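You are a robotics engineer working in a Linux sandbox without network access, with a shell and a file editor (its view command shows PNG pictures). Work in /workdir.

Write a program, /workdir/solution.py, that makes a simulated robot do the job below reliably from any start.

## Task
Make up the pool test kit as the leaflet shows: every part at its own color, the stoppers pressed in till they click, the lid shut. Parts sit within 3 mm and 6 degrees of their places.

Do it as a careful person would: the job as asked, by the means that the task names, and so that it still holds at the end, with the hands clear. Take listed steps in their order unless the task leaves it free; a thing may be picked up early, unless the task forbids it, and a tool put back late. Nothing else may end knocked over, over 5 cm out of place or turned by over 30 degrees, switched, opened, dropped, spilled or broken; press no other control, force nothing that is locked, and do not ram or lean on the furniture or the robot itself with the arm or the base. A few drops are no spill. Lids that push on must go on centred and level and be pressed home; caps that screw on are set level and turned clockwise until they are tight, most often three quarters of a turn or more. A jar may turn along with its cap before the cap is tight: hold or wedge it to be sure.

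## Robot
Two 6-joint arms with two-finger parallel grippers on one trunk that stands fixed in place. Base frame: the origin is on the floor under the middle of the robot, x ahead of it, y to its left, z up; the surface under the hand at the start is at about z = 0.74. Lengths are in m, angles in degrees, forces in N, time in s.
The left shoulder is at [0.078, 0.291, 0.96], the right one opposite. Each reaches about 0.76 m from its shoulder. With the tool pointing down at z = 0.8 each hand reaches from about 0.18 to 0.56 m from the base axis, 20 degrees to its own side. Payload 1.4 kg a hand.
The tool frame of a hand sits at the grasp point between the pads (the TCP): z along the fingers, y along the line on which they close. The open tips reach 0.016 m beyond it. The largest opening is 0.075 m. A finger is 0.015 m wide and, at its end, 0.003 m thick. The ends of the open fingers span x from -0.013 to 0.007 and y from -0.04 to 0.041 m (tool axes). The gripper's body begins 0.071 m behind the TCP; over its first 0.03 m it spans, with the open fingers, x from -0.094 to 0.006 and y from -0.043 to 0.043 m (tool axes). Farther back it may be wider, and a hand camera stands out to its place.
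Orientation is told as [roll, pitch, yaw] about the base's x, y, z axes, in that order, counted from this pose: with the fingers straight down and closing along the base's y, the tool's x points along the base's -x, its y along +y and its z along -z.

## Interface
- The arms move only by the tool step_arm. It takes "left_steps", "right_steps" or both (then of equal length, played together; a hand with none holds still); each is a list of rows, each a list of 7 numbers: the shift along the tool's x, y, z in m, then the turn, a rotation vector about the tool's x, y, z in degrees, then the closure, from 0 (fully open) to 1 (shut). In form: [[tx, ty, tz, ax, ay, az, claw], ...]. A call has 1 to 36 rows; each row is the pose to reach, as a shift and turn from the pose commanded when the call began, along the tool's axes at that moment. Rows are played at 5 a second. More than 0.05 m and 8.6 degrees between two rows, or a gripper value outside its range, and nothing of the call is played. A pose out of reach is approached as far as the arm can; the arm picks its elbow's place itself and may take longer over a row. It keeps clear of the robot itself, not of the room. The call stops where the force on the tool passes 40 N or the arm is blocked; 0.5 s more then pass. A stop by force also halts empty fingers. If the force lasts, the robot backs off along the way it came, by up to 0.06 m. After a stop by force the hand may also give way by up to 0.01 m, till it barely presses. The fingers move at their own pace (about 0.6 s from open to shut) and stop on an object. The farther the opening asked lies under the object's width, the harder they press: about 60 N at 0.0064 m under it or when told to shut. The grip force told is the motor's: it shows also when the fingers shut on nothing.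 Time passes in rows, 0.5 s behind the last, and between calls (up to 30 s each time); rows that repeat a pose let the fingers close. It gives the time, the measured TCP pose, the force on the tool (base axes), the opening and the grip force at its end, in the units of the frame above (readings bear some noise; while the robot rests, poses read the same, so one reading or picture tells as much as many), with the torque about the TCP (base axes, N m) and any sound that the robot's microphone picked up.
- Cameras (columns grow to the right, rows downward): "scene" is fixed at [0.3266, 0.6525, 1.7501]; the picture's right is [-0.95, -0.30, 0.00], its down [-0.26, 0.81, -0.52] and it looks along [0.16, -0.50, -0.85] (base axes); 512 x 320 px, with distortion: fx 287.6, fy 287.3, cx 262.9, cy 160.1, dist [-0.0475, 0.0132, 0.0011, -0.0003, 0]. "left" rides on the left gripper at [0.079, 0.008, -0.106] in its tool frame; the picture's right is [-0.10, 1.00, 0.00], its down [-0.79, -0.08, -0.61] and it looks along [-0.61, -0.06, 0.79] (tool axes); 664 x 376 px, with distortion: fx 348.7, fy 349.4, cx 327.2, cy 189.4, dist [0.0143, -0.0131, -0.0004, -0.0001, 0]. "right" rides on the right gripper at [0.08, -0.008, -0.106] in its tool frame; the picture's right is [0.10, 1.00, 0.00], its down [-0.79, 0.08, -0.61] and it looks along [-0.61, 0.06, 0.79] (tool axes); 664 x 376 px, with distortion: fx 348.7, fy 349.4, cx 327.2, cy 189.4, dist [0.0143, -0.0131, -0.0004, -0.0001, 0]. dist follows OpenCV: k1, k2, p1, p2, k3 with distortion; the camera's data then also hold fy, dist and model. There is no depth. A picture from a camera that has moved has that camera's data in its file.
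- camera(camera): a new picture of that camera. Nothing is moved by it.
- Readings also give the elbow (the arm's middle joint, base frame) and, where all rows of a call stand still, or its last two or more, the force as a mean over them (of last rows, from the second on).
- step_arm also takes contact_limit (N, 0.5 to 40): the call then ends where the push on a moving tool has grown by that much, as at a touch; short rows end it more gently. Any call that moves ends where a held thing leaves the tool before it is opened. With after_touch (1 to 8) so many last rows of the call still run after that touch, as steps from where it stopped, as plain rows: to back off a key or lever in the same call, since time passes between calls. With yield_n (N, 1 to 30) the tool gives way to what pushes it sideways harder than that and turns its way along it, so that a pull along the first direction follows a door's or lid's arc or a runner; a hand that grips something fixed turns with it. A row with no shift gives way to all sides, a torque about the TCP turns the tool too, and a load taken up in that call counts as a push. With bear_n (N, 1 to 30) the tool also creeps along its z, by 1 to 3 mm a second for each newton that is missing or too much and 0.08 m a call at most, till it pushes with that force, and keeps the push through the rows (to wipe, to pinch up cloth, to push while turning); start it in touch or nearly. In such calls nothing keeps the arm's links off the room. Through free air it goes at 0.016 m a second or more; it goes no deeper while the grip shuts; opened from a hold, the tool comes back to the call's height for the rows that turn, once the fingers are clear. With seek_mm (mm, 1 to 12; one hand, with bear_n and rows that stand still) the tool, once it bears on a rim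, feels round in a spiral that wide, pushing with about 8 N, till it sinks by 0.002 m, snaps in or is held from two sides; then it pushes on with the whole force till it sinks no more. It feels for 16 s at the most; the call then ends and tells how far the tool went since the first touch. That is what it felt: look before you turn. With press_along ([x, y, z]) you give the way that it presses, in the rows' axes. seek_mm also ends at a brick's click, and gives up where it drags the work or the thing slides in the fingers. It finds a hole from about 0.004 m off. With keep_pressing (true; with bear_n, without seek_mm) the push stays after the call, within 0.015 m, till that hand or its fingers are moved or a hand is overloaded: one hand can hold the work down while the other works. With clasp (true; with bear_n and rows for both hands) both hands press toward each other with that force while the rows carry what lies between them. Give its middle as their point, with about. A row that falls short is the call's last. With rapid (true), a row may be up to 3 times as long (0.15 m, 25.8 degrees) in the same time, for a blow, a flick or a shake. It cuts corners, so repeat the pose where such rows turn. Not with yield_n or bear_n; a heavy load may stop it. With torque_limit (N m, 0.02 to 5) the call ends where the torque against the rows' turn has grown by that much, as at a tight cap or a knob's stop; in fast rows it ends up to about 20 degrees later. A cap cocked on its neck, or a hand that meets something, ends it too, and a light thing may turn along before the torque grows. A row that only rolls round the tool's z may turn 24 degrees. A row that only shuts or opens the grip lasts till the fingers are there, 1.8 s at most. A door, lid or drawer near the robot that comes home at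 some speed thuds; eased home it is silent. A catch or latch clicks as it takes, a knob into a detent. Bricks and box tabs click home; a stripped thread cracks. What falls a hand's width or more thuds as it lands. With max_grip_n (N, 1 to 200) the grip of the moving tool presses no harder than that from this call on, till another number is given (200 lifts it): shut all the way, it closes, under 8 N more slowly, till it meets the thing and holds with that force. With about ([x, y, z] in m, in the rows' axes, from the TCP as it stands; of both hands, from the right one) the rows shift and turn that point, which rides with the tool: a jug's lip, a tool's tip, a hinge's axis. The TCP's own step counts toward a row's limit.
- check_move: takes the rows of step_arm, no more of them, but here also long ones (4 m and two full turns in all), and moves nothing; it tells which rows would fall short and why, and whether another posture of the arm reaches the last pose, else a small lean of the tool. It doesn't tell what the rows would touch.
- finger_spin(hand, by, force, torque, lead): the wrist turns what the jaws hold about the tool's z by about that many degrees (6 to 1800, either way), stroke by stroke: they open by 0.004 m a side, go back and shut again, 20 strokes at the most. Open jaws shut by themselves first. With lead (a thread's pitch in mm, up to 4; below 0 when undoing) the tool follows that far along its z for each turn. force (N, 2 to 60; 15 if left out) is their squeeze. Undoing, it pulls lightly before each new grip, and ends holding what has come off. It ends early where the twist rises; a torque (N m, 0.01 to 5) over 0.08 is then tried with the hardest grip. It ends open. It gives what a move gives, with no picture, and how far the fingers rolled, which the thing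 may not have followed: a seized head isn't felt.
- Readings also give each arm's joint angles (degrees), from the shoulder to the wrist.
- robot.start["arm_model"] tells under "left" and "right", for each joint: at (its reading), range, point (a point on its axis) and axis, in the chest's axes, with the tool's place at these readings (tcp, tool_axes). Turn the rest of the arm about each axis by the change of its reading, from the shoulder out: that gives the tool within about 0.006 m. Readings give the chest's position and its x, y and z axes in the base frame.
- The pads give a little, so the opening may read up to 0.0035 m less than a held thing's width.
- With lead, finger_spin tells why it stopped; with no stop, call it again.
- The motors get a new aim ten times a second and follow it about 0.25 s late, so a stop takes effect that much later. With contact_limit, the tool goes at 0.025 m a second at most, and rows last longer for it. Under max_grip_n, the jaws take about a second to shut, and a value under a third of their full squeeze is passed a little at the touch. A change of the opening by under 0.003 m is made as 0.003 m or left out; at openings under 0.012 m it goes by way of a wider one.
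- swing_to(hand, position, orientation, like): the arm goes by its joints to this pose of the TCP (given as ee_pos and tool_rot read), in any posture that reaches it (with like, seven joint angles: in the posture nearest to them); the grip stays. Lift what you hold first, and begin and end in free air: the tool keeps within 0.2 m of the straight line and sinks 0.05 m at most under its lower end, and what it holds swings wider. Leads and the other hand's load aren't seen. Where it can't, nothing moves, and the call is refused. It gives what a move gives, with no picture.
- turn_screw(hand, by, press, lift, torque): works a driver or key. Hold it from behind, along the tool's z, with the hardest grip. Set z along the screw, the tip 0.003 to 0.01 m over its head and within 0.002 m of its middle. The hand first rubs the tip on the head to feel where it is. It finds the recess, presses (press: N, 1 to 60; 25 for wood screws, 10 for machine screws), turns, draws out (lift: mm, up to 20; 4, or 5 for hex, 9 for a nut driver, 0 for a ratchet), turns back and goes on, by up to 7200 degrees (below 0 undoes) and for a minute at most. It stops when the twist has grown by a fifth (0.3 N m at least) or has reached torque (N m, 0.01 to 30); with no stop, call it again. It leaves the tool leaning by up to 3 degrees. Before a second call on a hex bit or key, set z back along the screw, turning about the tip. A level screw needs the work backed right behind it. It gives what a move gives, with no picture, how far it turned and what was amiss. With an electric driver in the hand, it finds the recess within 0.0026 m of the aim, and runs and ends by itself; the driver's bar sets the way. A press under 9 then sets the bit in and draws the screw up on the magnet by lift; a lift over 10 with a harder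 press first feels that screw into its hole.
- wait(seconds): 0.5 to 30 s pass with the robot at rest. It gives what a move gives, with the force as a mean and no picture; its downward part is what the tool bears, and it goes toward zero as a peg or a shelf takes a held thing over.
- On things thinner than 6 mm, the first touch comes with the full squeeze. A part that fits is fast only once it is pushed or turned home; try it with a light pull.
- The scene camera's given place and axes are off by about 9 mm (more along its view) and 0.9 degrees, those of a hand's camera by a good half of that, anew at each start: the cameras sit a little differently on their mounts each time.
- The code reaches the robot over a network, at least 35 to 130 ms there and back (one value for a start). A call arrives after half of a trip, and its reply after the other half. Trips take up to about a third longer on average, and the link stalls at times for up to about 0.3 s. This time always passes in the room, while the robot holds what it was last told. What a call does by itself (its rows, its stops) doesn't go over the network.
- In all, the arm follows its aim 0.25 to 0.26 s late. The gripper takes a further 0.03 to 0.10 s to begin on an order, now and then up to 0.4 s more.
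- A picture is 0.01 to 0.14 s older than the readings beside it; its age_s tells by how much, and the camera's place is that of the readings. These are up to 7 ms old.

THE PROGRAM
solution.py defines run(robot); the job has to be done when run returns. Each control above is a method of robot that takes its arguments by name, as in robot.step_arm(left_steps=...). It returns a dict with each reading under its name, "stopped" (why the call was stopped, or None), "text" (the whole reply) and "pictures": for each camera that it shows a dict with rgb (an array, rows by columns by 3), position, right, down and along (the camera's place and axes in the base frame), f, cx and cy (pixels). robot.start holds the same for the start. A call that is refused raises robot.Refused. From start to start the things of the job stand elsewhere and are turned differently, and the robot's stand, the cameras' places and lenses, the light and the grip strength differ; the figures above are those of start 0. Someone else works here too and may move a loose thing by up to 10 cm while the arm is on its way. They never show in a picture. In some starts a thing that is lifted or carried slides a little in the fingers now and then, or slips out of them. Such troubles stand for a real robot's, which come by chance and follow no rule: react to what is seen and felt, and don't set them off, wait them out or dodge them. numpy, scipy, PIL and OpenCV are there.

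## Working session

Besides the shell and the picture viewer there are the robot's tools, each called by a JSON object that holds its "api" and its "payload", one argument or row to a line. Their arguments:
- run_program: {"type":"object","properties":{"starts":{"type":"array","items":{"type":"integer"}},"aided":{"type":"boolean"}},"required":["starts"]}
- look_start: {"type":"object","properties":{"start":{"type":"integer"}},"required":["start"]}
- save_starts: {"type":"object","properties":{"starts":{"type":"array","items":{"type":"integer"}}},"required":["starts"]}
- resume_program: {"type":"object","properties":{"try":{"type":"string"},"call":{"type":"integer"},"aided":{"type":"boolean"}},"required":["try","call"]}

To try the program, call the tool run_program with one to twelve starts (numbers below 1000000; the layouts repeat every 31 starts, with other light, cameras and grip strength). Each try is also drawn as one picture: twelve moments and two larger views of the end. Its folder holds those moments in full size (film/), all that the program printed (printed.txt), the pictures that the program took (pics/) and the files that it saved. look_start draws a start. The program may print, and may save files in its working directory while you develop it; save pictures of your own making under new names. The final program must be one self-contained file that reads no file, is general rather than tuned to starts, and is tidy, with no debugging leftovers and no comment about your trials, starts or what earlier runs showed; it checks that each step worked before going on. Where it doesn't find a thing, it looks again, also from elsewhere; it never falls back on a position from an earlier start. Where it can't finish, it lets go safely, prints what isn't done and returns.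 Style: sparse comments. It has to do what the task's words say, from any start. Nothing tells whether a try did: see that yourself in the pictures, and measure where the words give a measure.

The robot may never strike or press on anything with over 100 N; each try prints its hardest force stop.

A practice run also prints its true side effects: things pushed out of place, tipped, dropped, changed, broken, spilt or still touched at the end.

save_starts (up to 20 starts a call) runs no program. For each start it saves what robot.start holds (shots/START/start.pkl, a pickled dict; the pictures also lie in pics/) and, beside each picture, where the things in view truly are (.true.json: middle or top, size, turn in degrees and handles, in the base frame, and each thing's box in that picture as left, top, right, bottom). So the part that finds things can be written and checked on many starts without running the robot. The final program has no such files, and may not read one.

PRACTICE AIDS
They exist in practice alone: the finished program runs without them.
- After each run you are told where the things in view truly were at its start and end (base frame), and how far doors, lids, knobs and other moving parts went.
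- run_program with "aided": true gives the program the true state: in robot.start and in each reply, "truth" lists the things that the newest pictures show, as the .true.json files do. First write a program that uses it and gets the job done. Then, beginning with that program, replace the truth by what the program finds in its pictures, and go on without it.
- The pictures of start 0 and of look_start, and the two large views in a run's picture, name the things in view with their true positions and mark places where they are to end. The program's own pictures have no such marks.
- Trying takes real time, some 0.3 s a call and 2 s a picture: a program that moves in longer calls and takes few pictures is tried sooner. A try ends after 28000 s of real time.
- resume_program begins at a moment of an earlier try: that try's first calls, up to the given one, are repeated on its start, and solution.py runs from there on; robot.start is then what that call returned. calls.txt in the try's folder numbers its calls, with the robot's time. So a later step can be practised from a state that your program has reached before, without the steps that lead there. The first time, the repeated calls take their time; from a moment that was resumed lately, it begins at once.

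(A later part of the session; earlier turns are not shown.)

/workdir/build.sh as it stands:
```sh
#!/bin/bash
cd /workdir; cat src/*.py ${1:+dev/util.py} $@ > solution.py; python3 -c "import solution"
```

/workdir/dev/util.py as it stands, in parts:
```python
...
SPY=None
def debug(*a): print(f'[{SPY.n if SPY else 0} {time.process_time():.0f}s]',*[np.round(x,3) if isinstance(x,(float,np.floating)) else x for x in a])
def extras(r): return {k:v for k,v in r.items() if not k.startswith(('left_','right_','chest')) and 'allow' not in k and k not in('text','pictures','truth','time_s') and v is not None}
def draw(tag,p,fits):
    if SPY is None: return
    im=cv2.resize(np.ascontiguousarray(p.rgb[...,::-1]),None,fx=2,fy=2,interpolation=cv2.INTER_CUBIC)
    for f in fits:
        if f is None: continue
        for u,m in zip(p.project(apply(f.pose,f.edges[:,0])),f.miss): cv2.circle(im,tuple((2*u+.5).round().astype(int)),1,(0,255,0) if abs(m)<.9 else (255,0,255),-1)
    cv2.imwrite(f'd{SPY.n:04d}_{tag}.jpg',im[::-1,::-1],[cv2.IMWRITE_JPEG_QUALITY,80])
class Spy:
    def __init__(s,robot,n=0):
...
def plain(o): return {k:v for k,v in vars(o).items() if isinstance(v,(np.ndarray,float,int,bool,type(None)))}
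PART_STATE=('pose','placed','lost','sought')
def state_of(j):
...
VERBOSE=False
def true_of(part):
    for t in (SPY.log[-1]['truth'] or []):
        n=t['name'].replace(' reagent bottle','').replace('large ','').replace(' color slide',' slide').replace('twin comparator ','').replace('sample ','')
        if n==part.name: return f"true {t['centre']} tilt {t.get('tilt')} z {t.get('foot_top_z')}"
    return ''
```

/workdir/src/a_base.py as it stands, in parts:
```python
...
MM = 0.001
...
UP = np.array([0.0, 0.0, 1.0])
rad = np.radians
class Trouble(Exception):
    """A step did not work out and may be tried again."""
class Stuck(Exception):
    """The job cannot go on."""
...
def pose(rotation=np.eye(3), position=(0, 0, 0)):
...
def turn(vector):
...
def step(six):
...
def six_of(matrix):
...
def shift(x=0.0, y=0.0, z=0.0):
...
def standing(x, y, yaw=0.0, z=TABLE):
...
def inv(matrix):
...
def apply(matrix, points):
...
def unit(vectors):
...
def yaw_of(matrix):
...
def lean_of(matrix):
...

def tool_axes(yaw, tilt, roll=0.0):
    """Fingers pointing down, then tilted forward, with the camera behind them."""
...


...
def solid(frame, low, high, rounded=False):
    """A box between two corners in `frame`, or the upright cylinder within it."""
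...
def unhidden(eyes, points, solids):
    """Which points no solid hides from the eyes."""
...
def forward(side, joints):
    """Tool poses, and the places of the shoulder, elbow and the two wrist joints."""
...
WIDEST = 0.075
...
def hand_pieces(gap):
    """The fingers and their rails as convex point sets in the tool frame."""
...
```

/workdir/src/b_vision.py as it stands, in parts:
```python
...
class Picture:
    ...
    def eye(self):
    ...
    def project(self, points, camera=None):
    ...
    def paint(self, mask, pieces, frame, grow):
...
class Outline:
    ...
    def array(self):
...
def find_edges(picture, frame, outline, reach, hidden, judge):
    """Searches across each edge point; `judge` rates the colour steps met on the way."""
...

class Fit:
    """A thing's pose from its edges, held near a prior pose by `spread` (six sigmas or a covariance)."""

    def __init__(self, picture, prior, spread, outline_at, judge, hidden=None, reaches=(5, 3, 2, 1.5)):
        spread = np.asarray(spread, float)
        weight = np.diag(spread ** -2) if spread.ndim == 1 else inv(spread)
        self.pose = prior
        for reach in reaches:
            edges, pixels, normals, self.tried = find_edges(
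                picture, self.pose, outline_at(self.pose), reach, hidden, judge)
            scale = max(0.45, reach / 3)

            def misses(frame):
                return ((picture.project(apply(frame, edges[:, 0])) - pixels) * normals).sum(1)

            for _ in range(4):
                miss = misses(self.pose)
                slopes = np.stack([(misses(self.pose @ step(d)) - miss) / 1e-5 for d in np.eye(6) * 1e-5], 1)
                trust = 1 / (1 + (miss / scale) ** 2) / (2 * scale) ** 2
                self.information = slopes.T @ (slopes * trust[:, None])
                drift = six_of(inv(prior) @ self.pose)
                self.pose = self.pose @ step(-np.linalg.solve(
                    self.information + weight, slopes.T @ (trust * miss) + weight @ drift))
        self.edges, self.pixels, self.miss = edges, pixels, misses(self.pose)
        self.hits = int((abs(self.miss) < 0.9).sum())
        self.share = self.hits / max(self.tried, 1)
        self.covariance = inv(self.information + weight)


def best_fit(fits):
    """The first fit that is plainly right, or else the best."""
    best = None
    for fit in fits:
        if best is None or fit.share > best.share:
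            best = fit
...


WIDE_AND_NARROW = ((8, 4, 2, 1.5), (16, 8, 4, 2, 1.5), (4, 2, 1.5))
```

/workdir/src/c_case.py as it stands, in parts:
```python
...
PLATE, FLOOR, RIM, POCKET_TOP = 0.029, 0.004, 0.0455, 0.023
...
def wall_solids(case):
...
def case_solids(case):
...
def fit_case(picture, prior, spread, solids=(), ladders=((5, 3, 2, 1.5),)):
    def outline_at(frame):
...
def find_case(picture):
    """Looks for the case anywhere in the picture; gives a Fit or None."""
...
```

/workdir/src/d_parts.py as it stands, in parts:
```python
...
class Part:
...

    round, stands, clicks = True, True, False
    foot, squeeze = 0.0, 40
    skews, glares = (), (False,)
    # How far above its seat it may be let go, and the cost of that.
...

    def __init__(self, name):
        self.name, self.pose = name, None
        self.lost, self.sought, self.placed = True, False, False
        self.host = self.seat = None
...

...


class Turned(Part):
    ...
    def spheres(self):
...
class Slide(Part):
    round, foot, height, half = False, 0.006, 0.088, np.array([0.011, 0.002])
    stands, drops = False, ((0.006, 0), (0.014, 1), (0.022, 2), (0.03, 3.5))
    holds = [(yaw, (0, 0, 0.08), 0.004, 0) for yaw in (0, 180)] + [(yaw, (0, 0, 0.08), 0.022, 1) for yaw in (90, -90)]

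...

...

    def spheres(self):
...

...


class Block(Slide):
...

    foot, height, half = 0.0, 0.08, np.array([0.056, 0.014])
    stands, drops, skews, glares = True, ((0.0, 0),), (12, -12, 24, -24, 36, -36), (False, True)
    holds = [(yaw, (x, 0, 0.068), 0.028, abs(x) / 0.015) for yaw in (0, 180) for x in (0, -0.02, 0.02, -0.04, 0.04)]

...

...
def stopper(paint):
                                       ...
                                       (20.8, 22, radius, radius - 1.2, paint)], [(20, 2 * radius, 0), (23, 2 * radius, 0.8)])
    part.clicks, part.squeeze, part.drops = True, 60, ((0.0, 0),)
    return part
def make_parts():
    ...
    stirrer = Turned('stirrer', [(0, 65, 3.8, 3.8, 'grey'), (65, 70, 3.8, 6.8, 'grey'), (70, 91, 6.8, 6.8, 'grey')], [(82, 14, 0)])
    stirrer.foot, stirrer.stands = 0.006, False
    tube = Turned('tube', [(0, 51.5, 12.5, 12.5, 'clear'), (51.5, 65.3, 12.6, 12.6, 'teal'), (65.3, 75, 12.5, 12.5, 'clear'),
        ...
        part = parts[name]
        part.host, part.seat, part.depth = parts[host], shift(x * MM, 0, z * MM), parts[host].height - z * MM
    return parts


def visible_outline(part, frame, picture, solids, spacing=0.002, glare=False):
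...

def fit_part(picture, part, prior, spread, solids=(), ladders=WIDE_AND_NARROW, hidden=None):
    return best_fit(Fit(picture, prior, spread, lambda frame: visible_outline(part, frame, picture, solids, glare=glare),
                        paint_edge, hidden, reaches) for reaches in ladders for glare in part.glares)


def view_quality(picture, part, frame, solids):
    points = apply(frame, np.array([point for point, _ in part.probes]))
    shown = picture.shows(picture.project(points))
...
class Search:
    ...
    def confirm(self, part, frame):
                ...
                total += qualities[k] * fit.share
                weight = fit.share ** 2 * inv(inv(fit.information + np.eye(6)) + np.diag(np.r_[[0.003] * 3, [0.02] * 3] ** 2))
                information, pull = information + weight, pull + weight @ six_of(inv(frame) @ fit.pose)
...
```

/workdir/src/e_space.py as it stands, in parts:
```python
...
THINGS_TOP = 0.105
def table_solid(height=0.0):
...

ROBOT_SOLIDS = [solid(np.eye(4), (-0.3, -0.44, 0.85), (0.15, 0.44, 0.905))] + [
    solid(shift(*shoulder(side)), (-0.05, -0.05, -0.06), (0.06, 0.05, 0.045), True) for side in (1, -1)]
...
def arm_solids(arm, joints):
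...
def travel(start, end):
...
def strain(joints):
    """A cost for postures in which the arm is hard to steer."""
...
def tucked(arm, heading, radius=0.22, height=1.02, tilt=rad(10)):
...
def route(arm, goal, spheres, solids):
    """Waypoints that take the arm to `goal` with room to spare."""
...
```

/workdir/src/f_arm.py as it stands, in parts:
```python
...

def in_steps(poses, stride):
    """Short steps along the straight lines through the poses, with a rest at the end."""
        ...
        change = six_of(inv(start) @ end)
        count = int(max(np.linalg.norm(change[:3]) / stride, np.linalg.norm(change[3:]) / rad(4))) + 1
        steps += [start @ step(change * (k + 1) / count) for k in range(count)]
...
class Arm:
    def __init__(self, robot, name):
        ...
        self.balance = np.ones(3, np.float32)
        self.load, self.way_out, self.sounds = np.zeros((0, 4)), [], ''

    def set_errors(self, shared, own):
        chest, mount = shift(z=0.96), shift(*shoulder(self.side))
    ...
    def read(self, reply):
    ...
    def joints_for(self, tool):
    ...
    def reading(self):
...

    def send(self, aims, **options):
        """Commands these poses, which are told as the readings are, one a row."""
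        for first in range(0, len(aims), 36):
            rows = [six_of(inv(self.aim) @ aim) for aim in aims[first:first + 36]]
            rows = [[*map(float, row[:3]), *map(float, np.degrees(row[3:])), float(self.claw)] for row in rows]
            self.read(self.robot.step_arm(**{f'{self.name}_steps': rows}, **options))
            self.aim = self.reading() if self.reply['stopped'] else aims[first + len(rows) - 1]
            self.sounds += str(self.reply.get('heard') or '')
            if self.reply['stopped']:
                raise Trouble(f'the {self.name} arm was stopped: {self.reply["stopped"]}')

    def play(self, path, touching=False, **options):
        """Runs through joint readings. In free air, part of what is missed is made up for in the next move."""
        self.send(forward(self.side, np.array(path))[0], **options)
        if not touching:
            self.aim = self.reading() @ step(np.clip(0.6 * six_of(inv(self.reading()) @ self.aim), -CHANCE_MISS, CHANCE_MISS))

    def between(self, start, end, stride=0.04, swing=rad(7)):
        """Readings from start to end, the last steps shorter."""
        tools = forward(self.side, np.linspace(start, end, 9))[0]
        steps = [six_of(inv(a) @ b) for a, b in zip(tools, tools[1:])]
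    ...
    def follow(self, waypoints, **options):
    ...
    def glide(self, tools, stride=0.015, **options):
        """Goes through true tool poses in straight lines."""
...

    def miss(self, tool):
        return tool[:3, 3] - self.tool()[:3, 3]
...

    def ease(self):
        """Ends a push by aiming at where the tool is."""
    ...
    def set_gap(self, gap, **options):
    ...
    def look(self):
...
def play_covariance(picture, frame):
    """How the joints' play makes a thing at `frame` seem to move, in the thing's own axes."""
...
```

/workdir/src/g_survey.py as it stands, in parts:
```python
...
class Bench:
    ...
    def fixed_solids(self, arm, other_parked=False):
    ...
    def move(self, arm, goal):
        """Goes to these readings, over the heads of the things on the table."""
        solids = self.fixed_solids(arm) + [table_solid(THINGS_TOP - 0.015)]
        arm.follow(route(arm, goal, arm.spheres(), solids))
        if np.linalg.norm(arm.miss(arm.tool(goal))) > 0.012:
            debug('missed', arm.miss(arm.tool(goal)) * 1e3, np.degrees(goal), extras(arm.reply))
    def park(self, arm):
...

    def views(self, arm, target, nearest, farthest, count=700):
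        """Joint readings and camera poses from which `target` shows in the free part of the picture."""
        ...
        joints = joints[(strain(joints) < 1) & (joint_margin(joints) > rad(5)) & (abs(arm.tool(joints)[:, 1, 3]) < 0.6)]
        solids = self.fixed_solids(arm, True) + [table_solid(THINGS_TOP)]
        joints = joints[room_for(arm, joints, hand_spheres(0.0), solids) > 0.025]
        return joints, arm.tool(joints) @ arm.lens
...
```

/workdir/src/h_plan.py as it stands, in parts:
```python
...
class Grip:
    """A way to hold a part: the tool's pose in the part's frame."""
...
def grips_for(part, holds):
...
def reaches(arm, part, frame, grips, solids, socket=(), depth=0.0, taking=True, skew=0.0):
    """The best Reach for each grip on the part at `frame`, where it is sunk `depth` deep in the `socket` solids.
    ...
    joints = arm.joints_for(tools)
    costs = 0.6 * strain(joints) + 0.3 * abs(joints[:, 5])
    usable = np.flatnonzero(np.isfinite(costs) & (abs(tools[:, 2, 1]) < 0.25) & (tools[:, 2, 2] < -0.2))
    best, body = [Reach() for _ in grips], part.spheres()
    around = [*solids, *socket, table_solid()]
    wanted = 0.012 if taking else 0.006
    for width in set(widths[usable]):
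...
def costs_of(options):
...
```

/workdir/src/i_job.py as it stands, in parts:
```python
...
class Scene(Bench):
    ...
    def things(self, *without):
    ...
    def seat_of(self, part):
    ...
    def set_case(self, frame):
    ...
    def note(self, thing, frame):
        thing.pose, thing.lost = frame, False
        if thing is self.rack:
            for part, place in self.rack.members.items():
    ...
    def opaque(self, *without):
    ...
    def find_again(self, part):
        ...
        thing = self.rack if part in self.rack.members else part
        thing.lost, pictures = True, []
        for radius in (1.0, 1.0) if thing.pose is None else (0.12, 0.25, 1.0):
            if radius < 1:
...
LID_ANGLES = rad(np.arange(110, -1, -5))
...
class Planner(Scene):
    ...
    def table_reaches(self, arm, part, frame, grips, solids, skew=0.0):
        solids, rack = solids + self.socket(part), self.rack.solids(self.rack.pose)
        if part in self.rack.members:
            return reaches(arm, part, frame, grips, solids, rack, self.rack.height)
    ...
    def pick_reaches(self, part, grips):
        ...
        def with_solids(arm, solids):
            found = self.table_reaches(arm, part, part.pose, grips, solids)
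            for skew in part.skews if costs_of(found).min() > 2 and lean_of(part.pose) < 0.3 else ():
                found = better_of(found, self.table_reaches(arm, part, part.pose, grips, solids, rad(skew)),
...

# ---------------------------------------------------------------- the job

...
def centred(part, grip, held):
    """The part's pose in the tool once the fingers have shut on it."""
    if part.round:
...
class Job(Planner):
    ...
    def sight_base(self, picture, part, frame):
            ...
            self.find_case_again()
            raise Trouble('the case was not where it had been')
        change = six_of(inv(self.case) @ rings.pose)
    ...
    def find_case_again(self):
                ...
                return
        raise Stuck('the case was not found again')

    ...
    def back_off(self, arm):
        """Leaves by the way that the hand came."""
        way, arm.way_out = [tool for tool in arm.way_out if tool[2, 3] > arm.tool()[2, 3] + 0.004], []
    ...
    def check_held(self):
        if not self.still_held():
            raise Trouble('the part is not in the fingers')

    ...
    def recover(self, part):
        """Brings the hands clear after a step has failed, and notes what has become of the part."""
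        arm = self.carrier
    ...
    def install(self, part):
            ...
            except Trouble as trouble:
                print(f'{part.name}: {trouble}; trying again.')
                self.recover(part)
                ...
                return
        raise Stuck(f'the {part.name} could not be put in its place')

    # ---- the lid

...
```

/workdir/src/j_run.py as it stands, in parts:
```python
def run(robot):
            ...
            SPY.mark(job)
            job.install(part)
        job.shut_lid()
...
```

```bash
cd /workdir && python3 - <<'E'
def edit(path, *pairs):
    s=open(path).read()
    for a,b in pairs:
        if isinstance(a,tuple):
            i=s.index(a[0]); j=s.index(a[1],i) if a[1] else len(s); s=s[:i]+b+s[j:]
        else:
            assert s.count(a)==1,(path,a,s.count(a)); s=s.replace(a,b)
    open(path,'w').write(s)
import inspect
open('tools/ed.py','w').write('''def edit(path, *pairs):
    path='/workdir/'+path
    s=open(path).read()
    for a,b in pairs:
        if isinstance(a,tuple):
            i=s.index(a[0]); j=s.index(a[1],i) if a[1] else len(s); s=s[:i]+b+s[j:]
        else:
            assert s.count(a)==1,(path,a,s.count(a)); s=s.replace(a,b)
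    open(path,'w').write(s)
''')
edit('src/a_base.py',('''def tool_axes(yaw''','''def covariance(spread):
    """A spread is a covariance of shift and turn, or just its six sigmas."""
    return np.diag(np.square(spread)) if np.ndim(spread) == 1 else spread


def spread_at(spread, frame):
    """The covariance, in the axes of `frame`, of a thing that rides with the origin, which has this spread."""
    moves = np.array([six_of(inv(frame) @ step(d) @ frame) for d in np.eye(6) * 1e-5]) * 1e5
    return moves.T @ covariance(spread) @ moves


def sigmas(shifts_mm, turns_deg):
    return np.r_[np.broadcast_to(shifts_mm, 3) * MM, rad(np.broadcast_to(turns_deg, 3))]


def tool_axes(yaw'''))
edit('src/b_vision.py',(('class Fit:','def best_fit'),'''class Fit:
    """A thing's pose from its edges, held near a prior pose by `spread`.

    Blur and shading make a thing look fatter or thinner, by about `slack` pixels.
    """

    def __init__(self, picture, prior, spread, outline_at, judge, hidden=None, reaches=(5, 3, 2, 1.5), slack=0.01):
        weight = np.eye(7) / slack ** 2
        weight[:6, :6] = inv(covariance(spread))
        self.pose, swell = prior, 0.0
        for reach in reaches:
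            edges, pixels, normals, self.tried = find_edges(
                picture, self.pose, outline_at(self.pose), reach, hidden, judge)
            scale = max(0.45, reach / 3)

            def misses(frame):
                return ((picture.project(apply(frame, edges[:, 0])) - pixels) * normals).sum(1) + swell

            for _ in range(4):
                miss = misses(self.pose)
                slopes = np.stack([(misses(self.pose @ step(d)) - miss) / 1e-5 for d in np.eye(6) * 1e-5]
                                  + [np.ones(len(miss))], 1)
                trust = 1 / (1 + (miss / scale) ** 2) / (2 * scale) ** 2
                doubt = inv(slopes.T @ (slopes * trust[:, None]) + weight)
                change = doubt @ (slopes.T @ (trust * miss) + weight @ np.r_[six_of(inv(prior) @ self.pose), swell])
                self.pose, swell = self.pose @ step(-change[:6]), swell - change[6]
        self.edges, self.pixels, self.miss, self.swell = edges, pixels, misses(self.pose), swell
        self.hits = int((abs(self.miss) < 0.9).sum())
        self.share = self.hits / max(self.tried, 1)
        self.covariance = doubt[:6, :6]
        self.information = inv(self.covariance) - weight[:6, :6] + np.eye(6)


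'''))
edit('src/d_parts.py',(('def fit_part(','def view_quality'),'''def fit_part(picture, part, prior, spread, solids=(), ladders=WIDE_AND_NARROW, hidden=None):
    slack = np.hypot(0.3, 0.2 * MM * picture.focal[0] / np.linalg.norm(picture.eye - prior[:3, 3]))
    return best_fit(Fit(picture, prior, spread, lambda frame: visible_outline(part, frame, picture, solids, glare=glare),
                        paint_edge, hidden, reaches, slack) for reaches in ladders for glare in part.glares)


'''),("inv(inv(fit.information + np.eye(6)) + np.diag(np.r_[[0.003] * 3, [0.02] * 3] ** 2))","inv(inv(fit.information) + covariance(sigmas(3, 1.1)))"),
("    round, stands, clicks = True, True, False\n    foot, squeeze = 0.0, 40\n","    round, stands, clicks, snug = True, True, False, False\n    foot, squeeze = 0.0, 40\n"),
("self.lost, self.sought, self.placed = True, False, False","self.lost, self.sought, self.sunk, self.placed = True, False, False, False"),
("    stands, drops = False, ((0.006, 0), (0.014, 1), (0.022, 2), (0.03, 3.5))\n","    stands, snug, squeeze = False, True, 60\n    drops = (0.006, 0), (0.014, 1), (0.022, 2), (0.03, 3.5)\n"),
("    stands, drops, skews, glares = True, ((0.0, 0),), (12, -12, 24, -24, 36, -36), (False, True)\n","    stands, snug, drops = True, False, ((0.0, 0),)\n    skews, glares = (12, -12, 24, -24, 36, -36), (False, True)\n"),
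("part.clicks, part.squeeze, part.drops = True, 60, ((0.0, 0),)","part.clicks, part.snug, part.squeeze, part.drops = True, True, 60, ((0.0, 0),)"),
("stirrer.foot, stirrer.stands = 0.006, False","stirrer.foot, stirrer.stands, stirrer.snug, stirrer.squeeze = 0.006, False, True, 60"),
("parts[host].height - z * MM\n","parts[host].height - z * MM\n        part.depth -= 0.0015 * part.clicks\n"))
edit('src/e_space.py',('''ROBOT_SOLIDS = [solid(np.eye(4), (-0.3, -0.44, 0.85), (0.15, 0.44, 0.905))] + [''','''ROBOT_SOLIDS = [solid(np.eye(4), (-0.3, -0.44, 0.845), (0.158, 0.44, 0.91))] + ['''))
edit('src/f_arm.py',
("        self.load, self.way_out, self.sounds = np.zeros((0, 4)), [], ''\n","        self.load, self.way_out, self.sounds = np.zeros((0, 4)), [], ''\n        self.shunned, self.case_seen = [], None\n"),
(("    def send(self","    def play("),'''    def send(self, aims, **options):
        """Commands these poses, which are told as the readings are, one a row."""
        aims = in_steps([self.aim, aims[0]], 0.045, rad(8))[:-2] + list(aims)
        for first in range(0, len(aims), 36):
            rows = [six_of(inv(self.aim) @ aim) for aim in aims[first:first + 36]]
            rows = [[*map(float, row[:3]), *map(float, np.degrees(row[3:])), float(self.claw)] for row in rows]
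            try:
                self.read(self.robot.step_arm(**{f'{self.name}_steps': rows}, **options))
            except self.robot.Refused as reason:
                self.aim = self.reading()
                raise Trouble(f'a move was refused: {reason}') from None
            self.sounds += str(self.reply.get('heard') or '')
            self.aim = aims[first + len(rows) - 1]
            short = any('out of reach' in key for key in self.reply)
            if self.reply['stopped'] or short and np.linalg.norm((self.aim - self.reading())[:3, 3]) > 0.006:
                self.aim = self.reading()
                self.shunned.append(self.tool())
                raise Trouble(f'the {self.name} arm was stopped: {self.reply["stopped"] or "out of reach"}')

'''),
("def in_steps(poses, stride):","def in_steps(poses, stride, swing=rad(4)):"),("np.linalg.norm(change[3:]) / rad(4))) + 1","np.linalg.norm(change[3:]) / swing)) + 1"),
(("    def miss(self, tool):","    def ease("),'''    def miss(self, tool, point=np.zeros(3)):
        """How far this point of the tool is from where it should be."""
        return apply(tool, point) - apply(self.tool(), point)

    def settle(self, tool, tolerance, point=np.zeros(3), tries=3):
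        """Corrects for what the joints' friction left of the last move."""
        for _ in range(tries):
            if np.linalg.norm(self.miss(tool, point) * [1, 1, 0.5]) > tolerance:
                self.glide([tool])

'''))
edit('src/g_survey.py',
("        arm.follow(route(arm, goal, arm.spheres(), solids))\n","        arm.case_seen = None\n        arm.follow(route(arm, goal, arm.spheres(), solids))\n"),
("def views(self, arm, target, nearest, farthest, count=700):","def views(self, arm, target, nearest, farthest, count=700, solids=()):"),
("        solids = self.fixed_solids(arm, True) + [table_solid(THINGS_TOP)]\n","        solids = [*solids, *self.fixed_solids(arm, not solids), table_solid(THINGS_TOP)]\n"))
edit('src/h_plan.py',("    costs = 0.6 * strain(joints) + 0.3 * abs(joints[:, 5])\n","""    costs = 0.6 * strain(joints) + 0.3 * abs(joints[:, 5])
    for failed in arm.shunned:
        apart = tools - failed
        costs += 1.5 * (np.linalg.norm(apart[:, :3, 3], axis=1) < 0.05) * (np.linalg.norm(apart[:, :3, :3], axis=(1, 2)) < 0.6)
"""))
edit('dev/util.py',(("def debug(","def extras"),"""def debug(*a):
    t=' '.join(str(np.round(x,3) if isinstance(x,(float,np.floating)) else x) for x in a)
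    if SPY: open('debug.txt','a').write(f'[{SPY.n} {time.process_time():.0f}s] {t}\\n')
    else: sys.stdout.write(t+'\\n')
def print(*a,_p=print,**k):
    _p(*a,**k)
    if SPY: debug('!!',*a)
"""),("PART_STATE=('pose','placed','lost','sought')","PART_STATE=('pose','placed','lost','sought','sunk')"),
(("def true_of(part):",None),'''def true_of(part):
    for t in [t for e in SPY.log[:-3:-1] for t in e['truth'] or []]:
        n=t['name'].replace(' reagent bottle','').replace('large ','').replace(' color slide',' slide').replace('twin comparator ','').replace('sample ','')
        if n==part.name: return f"true {t['centre']} tilt {t.get('tilt')} z {t.get('foot_top_z')}"
    return ''
'''))
s=open('src/i_job.py').read()
i=s.index('# ---------------------------------------------------------------- the job')
open('src/i_job.py','w').write(s[:i]);open('src/j_run.py').read()
import os; os.rename('src/j_run.py','src/l_run.py'); open('v/old_job.py','w').write(s[i:])
edit('src/i_job.py',("        solids, rack = solids + self.socket(part), self.rack.solids(self.rack.pose)\n","""        rack = self.rack.solids(self.rack.pose)
        if part.sunk:
            return reaches(arm, part, frame, grips, solids + rack, self.socket(part), part.depth)
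        solids = solids + self.socket(part)
"""),("        thing.pose, thing.lost = frame, False\n","        thing.pose, thing.lost = frame, False\n"),
("        thing.lost, pictures = True, []\n","        thing.lost, thing.sunk, pictures = True, False, []\n"),
("if costs_of(found).min() > 2 and lean_of(part.pose) < 0.3 else ()","if costs_of(found).min() > 2 and lean_of(part.pose) < 0.3 and not part.sunk else ()"))
E
cat > src/j_sight.py <<'E'
# ---------------------------------------------------------------- measuring at close range

# How well a part's pose in the tool is known: as gripped, and once it may have slid.
FRESH_GRIP, LOOSE_GRIP = sigmas((1.5, 0.7, 1.5), (0.7, 1, 1)), sigmas((3, 1, 3), (1.5, 5, 1.5))
PICTURE_ERROR = covariance(sigmas(0.3, 0.15))


def unspun(part, frame, like):
    """A round part's turn about its axis means nothing, so it is kept as it was."""
    return frame @ standing(0, 0, -yaw_of(inv(like) @ frame) * part.round, 0)


class Gauge(Planner):
    """Measures parts on the table, in the fingers and in their seats.

    A hand's own camera hardly sees how a part swings between its fingers, so the other hand may watch from the side.
    """

    def __init__(self, robot):
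        super().__init__(robot)
        self.carrier = self.watcher = self.held = self.gripped = None

    def sight(self, picture, part, prior, solids):
        """Fits a part that rests near `prior`."""
        lean = 2.3 if part in self.rack.members or part.sunk else 0.3
        middle = shift(*apply(prior, part.height / 2 * UP * (lean_of(prior) > 0.5)))
        fit = fit_part(picture, part, prior, spread_at(sigmas((6, 6, 1.5), (lean, lean, 6)), inv(middle) @ prior), solids)
        draw('see', picture, [fit])
        debug(' seen', fit.share, fit.hits, six_of(inv(prior) @ fit.pose) * 1e3)
        return unspun(part, fit.pose, prior), fit

    def fit_slid(self, picture, part, tool, solids, hidden):
        """The best fit among the ways in which the part may have slid in the fingers of `tool`."""
        starts = [shift(*-slid * tool[2, :3]) @ pose(turn([0, swing, 0])) @ self.held
                  for slid in (0, 0.007, 0.014) for swing in rad([0, 12, -12, 25, -25])]
        fits = [fit_part(picture, part, tool @ held, spread_at(LOOSE_GRIP, held), solids, WIDE_AND_NARROW[:1], hidden)
                for held in starts]
        return max(fits, key=lambda fit: fit.hits * fit.share)

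    def measure_held(self, picture, part):
        """Corrects the part's pose in the fingers; tells whether it has slid."""
        held, doubt = self.gripped
        hidden, solids = np.zeros_like(picture.hand), self.socket(part)
        fit = fit_part(picture, part, picture.tool @ held, doubt + PICTURE_ERROR, solids, hidden=hidden)
        debug(' held', fit.share, fit.hits, fit.swell, six_of(inv(picture.tool @ held) @ fit.pose) * 1e3, true_of(part))
        slid = False
        if fit.share < 0.55 and fit.tried > 10:
            other = self.fit_slid(picture, part, picture.tool, solids, hidden)
            if other.share > max(0.45, 1.3 * fit.share + 0.08) and other.hits > fit.hits:
                debug(' slid', other.share, other.hits, six_of(inv(picture.tool @ held) @ other.pose) * 1e3)
                fit, slid = other, True
                held = unspun(part, inv(picture.tool) @ fit.pose, held)
                self.gripped = held, spread_at(LOOSE_GRIP, held)
        self.held = unspun(part, inv(picture.tool) @ fit.pose, held) if fit.share > 0.25 else held
        draw('held', picture, [fit])
        return slid

    def sight_case(self, picture, solids):
        """Notes where the rings put the case for this arm as it stands; tells whether they were found."""
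        arm = picture.arm
        prior, doubt = arm.case_seen = arm.case_seen or (self.case, covariance(sigmas(4, 0.6)))
        rings = fit_case(picture, prior, doubt + play_covariance(picture, prior), solids, WIDE_AND_NARROW)
        debug(' case', arm.name, rings.share, rings.hits, six_of(inv(self.case) @ rings.pose) * 1e3)
        draw('case', picture, [rings])
        if rings.hits > 15 and rings.share > 0.55:
            arm.case_seen = rings.pose, rings.covariance
            change = six_of(inv(self.case) @ rings.pose)
            if rings.hits > 60 and (np.linalg.norm(change[:2]) > 0.005 or abs(change[5]) > rad(1.2)):
                self.set_case(rings.pose)
        return rings.share > 0.4 or rings.tried < 40

    def sight_seat(self, picture, part, frame):
        """The part's seat as this picture shows it, while the part is at `frame`."""
        base = picture.arm.case_seen[0]
        if part.host:
            base = base @ part.host.seat
            host = fit_part(picture, part.host, base, sigmas((0.7, 0.7, 0.3), (0.25, 0.25, 0.4)),
                            part.solids(frame) + self.things(part, part.host) + case_solids(self.case))
            debug(' host', host.share, host.hits, six_of(inv(base) @ host.pose) * 1e3)
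            draw('host', picture, [host])
            if host.share > 0.4:
                base = unspun(part.host, host.pose, base)
        return base @ part.seat

    def post_watcher(self, arm, part, tools):
        """Brings the other camera to where it sees across the fingers, which will take these poses."""
        other = self.other(arm)
        points = apply(self.seat_of(part), np.outer(part.depth + np.array([0.006, part.height / 2, part.height]), UP))
        swept = [piece for joints in arm.joints_for(np.array(tools)) for piece in arm_solids(arm, joints)]
        joints, cameras = self.views(other, points[1], 0.15, 0.36, 3000, swept)
        rays = cameras[:, :3, 3] - points[1]
        shown = unhidden(cameras[:, None, :3, 3], points, self.opaque(part)).mean(1)
        merit = abs(unit(rays) @ tools[0][:3, 1]) * shown ** 2 * np.minimum(0.22 / np.linalg.norm(rays, axis=1), 1)
        for k in np.argsort(0.04 * travel(other.joints, joints) - merit)[:3]:
            try:
                other.claw = 1.0
                self.move(other, joints[k])
            except Trouble:
                continue
            debug(' watcher', merit[k], shown[k], rays[k])
            self.watcher = other
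            return

    def watch(self, part, frame):
        """The watcher's picture, without what the other hand hides."""
        picture, arm = self.watcher.look(), self.other(self.watcher)
        picture.paint(picture.hand, hand_pieces(arm.gap), arm.tool(), 4)
        self.sight_case(picture, part.solids(frame) + self.things(part))
        return picture

    def measure_from_side(self, part):
        arm = self.carrier
        picture = self.watch(part, arm.tool() @ self.held)
        (own_case, own_doubt), (case, doubt) = arm.case_seen, self.watcher.case_seen
        tool = case @ inv(own_case) @ arm.tool()
        prior, solids = tool @ self.held, self.opaque(part)
        in_hand, own_doubt = spread_at(LOOSE_GRIP, self.held), spread_at(own_doubt, inv(case) @ prior)
        doubt = own_doubt + spread_at(doubt, inv(case) @ prior) + PICTURE_ERROR
        fit = fit_part(picture, part, prior, in_hand + doubt, solids)
        if fit.share < 0.55:
            fit = max(fit, self.fit_slid(picture, part, tool, solids, None), key=lambda fit: fit.hits * fit.share)
        seen = six_of(inv(prior) @ unspun(part, fit.pose, prior))
        debug(' side', fit.share, fit.hits, fit.swell, seen * 1e3)
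        draw('side', picture, [fit])
        if fit.share > 0.45 and fit.hits > 8:
            gain = inv(in_hand + doubt + inv(fit.information))
            frame = arm.tool() @ self.held
            arm.case_seen = frame @ step(-own_doubt @ gain @ seen) @ inv(frame) @ own_case, arm.case_seen[1]
            self.gripped = self.held @ step(in_hand @ gain @ seen), in_hand - in_hand @ gain @ in_hand

    def seating(self, arm, part):
        """The part's pose in its seat's frame, or None if it is not seen there."""
        pictures = [self.watch(part, part.pose)] if self.watcher else []
        pictures.append(arm.look())
        self.sight_case(pictures[-1], self.things())
        seats = [self.sight_seat(picture, part, part.pose) for picture in pictures]
        solids = self.opaque(part) + self.socket(part)

        def fit_from(offset):
            doubt, fits = covariance(sigmas((1.2, 1.2, 4), (3, 3, 3) if part.snug else 1)), []
            for picture, seat in zip(pictures, seats):
                fits.append(fit_part(picture, part, seat @ offset, doubt, solids))
                if fits[-1].share > 0.3:
                    offset, doubt = inv(seat) @ fits[-1].pose, fits[-1].covariance + 2 * PICTURE_ERROR
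            return (sum(fit.hits for fit in fits) + 3) / (sum(fit.tried for fit in fits) + 5), offset, fits

        share, offset, fits = fit_from(np.eye(4))
        if share < 0.55:
            lean, rise = (0.4, 0.004) if part.clicks else (0.1, 0.0)
            starts = [shift(z=z) for z in (0.007, 0.014, part.depth)] + [
                step([0, 0, rise, lean * np.cos(a), lean * np.sin(a), 0]) for a in rad(np.arange(0, 360, 60)) if part.snug]
            best = max(map(fit_from, starts), key=lambda result: result[0])
            if best[0] > share + 0.15:
                share, offset, fits = best
        for picture, fit in zip(pictures, fits):
            draw('done' + picture.arm.name, picture, [fit])
        debug(' done', share, [(fit.hits, fit.tried) for fit in fits], six_of(offset) * 1e3, true_of(part))
        return unspun(part, offset, np.eye(4)) if share > 0.3 else None


E
cat > src/k_job.py <<'E'
# ---------------------------------------------------------------- the job

# Where to dab a part down, in mm along and across the fingers' plane, until it finds its way in.
DABS = [(0, 0), (0, 0), (-1.5, 0), (1.5, 0), (0, 1.3), (0, -1.3), (-3, 0), (3, 0)]


def centred(part, grip, held):
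    """The part's pose in the tool once the fingers have shut on it."""
    return step(six_of(unspun(part, held, inv(grip.tool)) @ grip.tool) * [1, 0, 1, 0, 1, 0]) @ inv(grip.tool)


def shifted(tool, shifts):
    return [shift(*offset) @ tool for offset in shifts]


def clicked(arm):
    return 'snap' in arm.sounds or 'click' in arm.sounds


class Job(Gauge):
    def __init__(self, robot):
        super().__init__(robot)
        self.grips = {part: grips_for(part, part.holds) for part in self.parts.values()}
        self.width, self.lid_holder, self.lid_way = None, None, []

    def find_case_again(self):
        arm = self.carrier or self.arms[0]
        self.back_off(arm)
        self.park(self.other(arm))
        joints, _ = self.views(arm, apply(self.case, PLATE * UP), 0.3, 0.45)
        for goal in [arm.joints, *joints[:6]]:
            self.move(arm, goal)
            fit = find_case(self.look(arm))
            if fit:
                self.set_case(fit.pose)
                return
        raise Stuck('the case was not found again')

    def back_off(self, arm):
        """Leaves by the way that the hand came."""
        way, arm.way_out = [tool for tool in arm.way_out if tool[2, 3] > arm.tool()[2, 3] + 0.004], []
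        if way:
            arm.glide(way)

    def still_held(self):
        return self.carrier.gap > 0.0015 and -0.0055 < self.carrier.gap - self.width < 0.004

    def check_held(self):
        if not self.still_held():
            raise Trouble('the part is not in the fingers')

    # ---- taking

    def fetch(self, part):
        grips = self.grips[part]
        options = self.pick_reaches(part, grips)
        choice, _, _ = self.first_hop(part, grips, costs_of(options))
        arm, grip, reach = self.arms[choice // len(grips)], grips[choice % len(grips)], options[choice]
        debug(part.name, arm.name, 'tilt', np.degrees(np.arccos(-grip.tool[2, 2])), grip.width, 'lid', reach.lid_lowered, 'open', reach.opening)
        if reach.lid_lowered:
            self.park(arm)
            self.lower_lid(self.other(arm), LID_ANGLES[:LOWERED_STEPS])
        else:
            self.park(self.other(arm))
        arm.claw = 1 - reach.opening / WIDEST
        self.move(arm, arm.joints_for(shift(*reach.empty[-1]) @ reach.tool))
        tool = self.reach_for(arm, part, reach)
        self.held = centred(part, grip, inv(arm.tool()) @ tool @ inv(grip.tool))
        self.gripped = self.held, spread_at(FRESH_GRIP, self.held)
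        arm.set_gap(0, max_grip_n=part.squeeze)
        debug(' gap', arm.gap * 1e3, arm.grip, arm.force)
        self.carrier, self.width = arm, grip.width
        if not self.still_held():
            self.carrier = None
            arm.shunned.append(tool)
            arm.set_gap(reach.opening)
            raise Trouble('the fingers missed it')
        self.rack.members.pop(part, None)
        body, part.sunk = part.spheres(), False
        arm.load = np.c_[apply(self.held, body[:, :3]), body[:, 3]]
        arm.way_out = shifted(tool, reach.laden)
        self.back_off(arm)

    def reach_for(self, arm, part, reach):
        """Brings the open fingers round the part by sight; gives the tool's pose for the grip."""
        screens = self.things(part, part.host) + wall_solids(self.case) + self.screens() + self.socket(part) * part.sunk
        sure, part.sought = part.sought or part.sunk, False
        seen, fit = self.sight(arm.look(), part, part.pose, screens)
        if fit.share + part.faint < 0.45 or fit.hits < 10:
            if not sure:
                part.lost = True
                raise Trouble('it was not where it had been')
            seen = part.pose
        change = six_of(inv(part.pose) @ seen)
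        if np.linalg.norm(change[:3]) > 0.012 or np.linalg.norm(change[3:]) > rad(12):
            self.note(part, seen)
            raise Trouble('it had moved')
        tool = seen @ inv(part.pose) @ reach.tool
        part.lost, arm.way_out = True, shifted(tool, reach.empty)
        arm.glide(arm.way_out[-2::-1])
        arm.settle(tool, 0.002)
        seen, fit = self.sight(arm.look(), part, seen, screens)
        if fit.share < 0.15 and fit.tried > 12 and not sure:
            raise Trouble('it was not between the fingers')
        if fit.share > 0.55 and fit.hits > 12:
            tool = seen @ inv(part.pose) @ reach.tool
            arm.settle(tool, 0.0025)
        return tool

    # ---- placing

    def let_go(self, part, reach):
        arm = self.carrier
        arm.ease()
        part.pose, part.lost = arm.tool() @ self.held, False
        self.carrier, arm.load = None, np.zeros((0, 4))
        arm.way_out = shifted(arm.tool(), reach.empty)
        arm.set_gap(reach.opening)
        self.back_off(arm)

    def deliver(self, part, watched):
        arm = self.carrier
        picture = arm.look()
        self.check_held()
        watched |= self.measure_held(picture, part)
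        if self.lid_holder:
            tool = arm.tool()
            self.move(arm, tucked(arm, rad(25) * arm.side, 0.34, max(tool[2, 3], 0.92), lean_of(tool * -1)))
            self.raise_lid()
        grips = [Grip(inv(self.held), self.width), *self.grips[part]]
        entry = np.full(len(self.arms) * len(grips), np.inf)
        entry[self.arms.index(arm) * len(grips)] = 0
        _, reach, at_seat = self.first_hop(part, grips, entry)
        self.park(self.other(arm))
        way = shifted(reach.tool, reach.laden)
        self.move(arm, arm.joints_for(way[-1]))
        arm.way_out = way
        if at_seat:
            self.insert(arm, part, reach, watched)
        else:
            self.set_down(arm, part, reach)

    def set_down(self, arm, part, reach):
        goal = reach.tool @ self.held
        arm.glide(arm.way_out[-2:0:-1] + [shift(z=0.012) @ reach.tool])
        self.measure_held(arm.look(), part)
        self.check_held()
        arm.glide([shift(z=z) @ goal @ inv(self.held) for z in (0.004, -0.007)], 0.005, touching=True)
        debug(' set', arm.miss(goal @ inv(self.held)) * 1e3)
        self.let_go(part, reach)
        part.pose = shift(*(part.pose - goal)[:2, 3]) @ goal

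    def line_up(self, arm, part, goal, height):
        """Brings the held part over its place by sight; gives the tool's pose for `goal`, a pose in the seat."""
        picture = arm.look()
        self.check_held()
        self.measure_held(picture, part)
        if not self.sight_case(picture, part.solids(picture.tool @ self.held) + self.things(part)):
            self.find_case_again()
            raise Trouble('the case was not where it had been')
        if self.watcher:
            self.measure_from_side(part)
            self.measure_held(picture, part)
        tool = self.sight_seat(picture, part, picture.tool @ self.held) @ goal @ inv(self.held)
        debug(' rel', six_of(inv(tool @ self.held) @ picture.tool @ self.held) * 1e3)
        arm.glide([shift(z=height) @ tool])
        arm.settle(shift(z=height) @ tool, 0.0012, self.held[:3, 3], 2)
        return tool

    def dab(self, arm, tool, rim):
        """Sets the part down lightly at and round its mouth; gives the tool's pose with which it went in, or None."""
        across = unit(tool[:3, 1] * [1, 1, 0])
        heights, lag = rim + np.array([4, 1, -2, -5, -8, -8]) * MM, np.zeros(3)
        for k, (a, b) in enumerate(DABS):
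            offset = (a * np.cross(UP, across) + b * across) * MM
            aim = shift(*offset + lag) @ tool
            arm.play(arm.joints_for(np.array([shift(z=z) @ aim for z in np.r_[heights[[0, 0] if k else []], heights]])), True)
            landed = -arm.miss(tool, self.held[:3, 3])
            debug(' dab', (a, b), (landed - rim * UP) * 1e3, arm.force)
            self.check_held()
            if landed[2] < rim - 0.0035:
                return aim
            lag += 0.4 * (offset - landed) * [1, 1, 0]
        return None

    def press_till_click(self, arm, tool):
        """Pushes ever harder, but not on a stopper that rides on its rim."""
        for depth in np.arange(0.02, 0.12, 0.008):
            if clicked(arm) or arm.force[2] > 28 or arm.force[2] > 11 and arm.miss(tool)[2] < -0.003:
                break
            arm.send(in_steps([arm.aim, forward(arm.side, arm.joints_for(shift(z=-depth) @ tool))[0]], 0.008))
            debug(' press', depth, arm.miss(tool) * 1e3, arm.force, arm.sounds)

    def insert(self, arm, part, reach, watched):
        goal, rim = inv(self.seat_of(part)) @ reach.tool @ self.held, part.depth - reach.drop
        arm.glide([tool for tool in arm.way_out[-2::-1] if tool[2, 3] > reach.tool[2, 3] + rim + 0.02]
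                  + [shift(z=rim + 0.02) @ reach.tool])
        arm.sounds = ''
        for attempt in range(3):
            if (watched or attempt) and not self.watcher:
                self.post_watcher(arm, part, shifted(reach.tool, [(0, 0, 0), reach.laden[-1], reach.empty[-1]]))
            self.line_up(arm, part, goal, rim + 0.007)
            tool = self.dab(arm, self.line_up(arm, part, goal, rim + 0.004), rim)
            if tool is not None:
                arm.glide([shift(z=-0.007 * (not reach.drop)) @ tool], 0.006, touching=True)
                debug(' down', arm.miss(tool) * 1e3, arm.force)
                if part.clicks:
                    self.press_till_click(arm, tool)
                if clicked(arm) or arm.miss(tool)[2] > (-0.002 if part.clicks else -0.005):
                    break
            arm.ease()
            arm.glide([shift(z=reach.tool[2, 3] + rim + 0.02 - arm.tool()[2, 3]) @ arm.tool()])
        else:
            arm.shunned.append(reach.tool)
            raise Trouble('it did not go in')
        self.check_held()
        self.let_go(part, reach)
        part.pose, part.sunk = self.seat_of(part), True
        self.check_seated(arm, part)

    def check_seated(self, arm, part):
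        for pressed in (False, True):
            offset = np.eye(4) if part.clicks and clicked(arm) else self.seating(arm, part)
            if offset is None:
                part.lost = True
                raise Trouble('it is not seen in its place')
            if lean_of(offset) > rad(12 if part.clicks else 4.5) or offset[2, 3] > 0.8 * part.depth + 0.002:
                part.pose = self.seat_of(part) @ offset
                raise Trouble('it sits askew')
            if pressed or (clicked(arm) if part.clicks else offset[2, 3] < 0.004):
                break
            arm = self.press_home(part, offset[2, 3])
        if part.clicks and not clicked(arm):
            part.pose = self.seat_of(part) @ offset
            raise Trouble('it did not click')
        part.placed = True

    def press_home(self, part, height):
        """Presses with the shut fingertips on the top of a part that stands this much too high."""
        grips = grips_for(part, [(yaw, (0, 0, part.height + 0.0095), 0.0, 0) for yaw in ((0,) if part.round else (0, 90, 180, 270))])
        options = [(grip.cost + reach.cost, arm, reach) for arm in self.arms for grip, reach in zip(grips, reaches(
            arm, part, part.pose, grips, self.surroundings(arm, part), self.socket(part), part.depth, False))]
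        cost, arm, reach = min(options, key=lambda option: option[0])
        if not np.isfinite(cost):
            raise Trouble('it cannot be pressed home')
        self.watcher = None
        self.park(self.other(arm))
        arm.claw = 1.0
        self.move(arm, arm.joints_for(shift(*reach.empty[-1]) @ reach.tool))
        self.sight_case(arm.look(), self.things())
        tool = arm.case_seen[0] @ inv(self.case) @ reach.tool
        over = shift(z=height + 0.008) @ tool
        arm.way_out, arm.sounds = shifted(over, reach.empty), ''
        arm.glide([arm.way_out[-2], over])
        arm.settle(over, 0.0015)
        arm.glide([shift(z=-0.015) @ tool], 0.006, touching=True)
        if part.clicks:
            self.press_till_click(arm, shift(z=0.002) @ tool)
        arm.ease()
        self.back_off(arm)
        return arm

    def recover(self, part):
        """Brings the hands clear after a step has failed, and notes what has become of the part."""
        arm = self.carrier
        if arm:
            arm.read(arm.robot.wait(seconds=1))
            if not self.still_held():
                part.pose = standing(*apply(arm.tool() @ self.held, part.height / 2 * UP)[:2])
                self.carrier, arm.load = None, np.zeros((0, 4))
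        for arm in self.arms:
            self.back_off(arm)
        if self.lid_holder and not self.carrier:
            self.park(self.other(self.lid_holder))
            self.raise_lid()

    def install(self, part):
        for arm in self.arms:
            arm.shunned = []
        failures = 0
        for _ in range(16):
            self.watcher = None
            try:
                if self.carrier:
                    self.deliver(part, part.snug or failures > 1)
                elif part.lost:
                    self.find_again(part)
                else:
                    self.fetch(part)
            except Trouble as trouble:
                print(f'{part.name}: {trouble}; trying again.')
                failures += 1
                self.recover(part)
            if part.placed:
                return
        raise Stuck(f'the {part.name} could not be put in its place')

E
python3 - <<'E'
s=open('/workdir/v/old_job.py').read()
open('/workdir/src/k_job.py','a').write(s[s.index('    # ---- the lid'):])
E
sed -i 's/^            job.install(part)$/            if part.name not in SKIP:\n                job.install(part)/' src/l_run.py; echo "SKIP=()" > dev/none.py; echo "SKIP=('yellow','black','orange','red','blue','green','pink')" > dev/short.py; ./build.sh dev/short.py; cd tools; timeout 500 python3 p1.py 0 3 7 11 12 | cut -c1-420
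```

```text
0: block [r 6.1+1.0+0.2 t50 w28 SKEW]; lid [0, 115] 32 s
3: yellow [l 6.2+0.8+0.3 t45 w26 LID]; purple [r 0.5+4.2+0.3 t-10 w21]; tube [r 5.0+0.0+0.0 t30 w25 LID]; block [r 1.5+3.7+0.4 t-40 w28][r 0.4+0.0+0.2 t15 w28]; lid [30, 30] 58 s
7: yellow [l 5.7+0.8+0.3 t45 w26 LID]; lid [30, 30] 35 sTraceback (most recent call last):
  File "/workdir/tools/p1.py", line 28, in <module>
    j=setup(s);t=time.time();o=f'{s}: '
  File "/workdir/tools/p1.py", line 6, in setup
    case,T=LY[s];j=Job(types.SimpleNamespace(start=st));j.case=case
           ~~^^^
KeyError: 11
```

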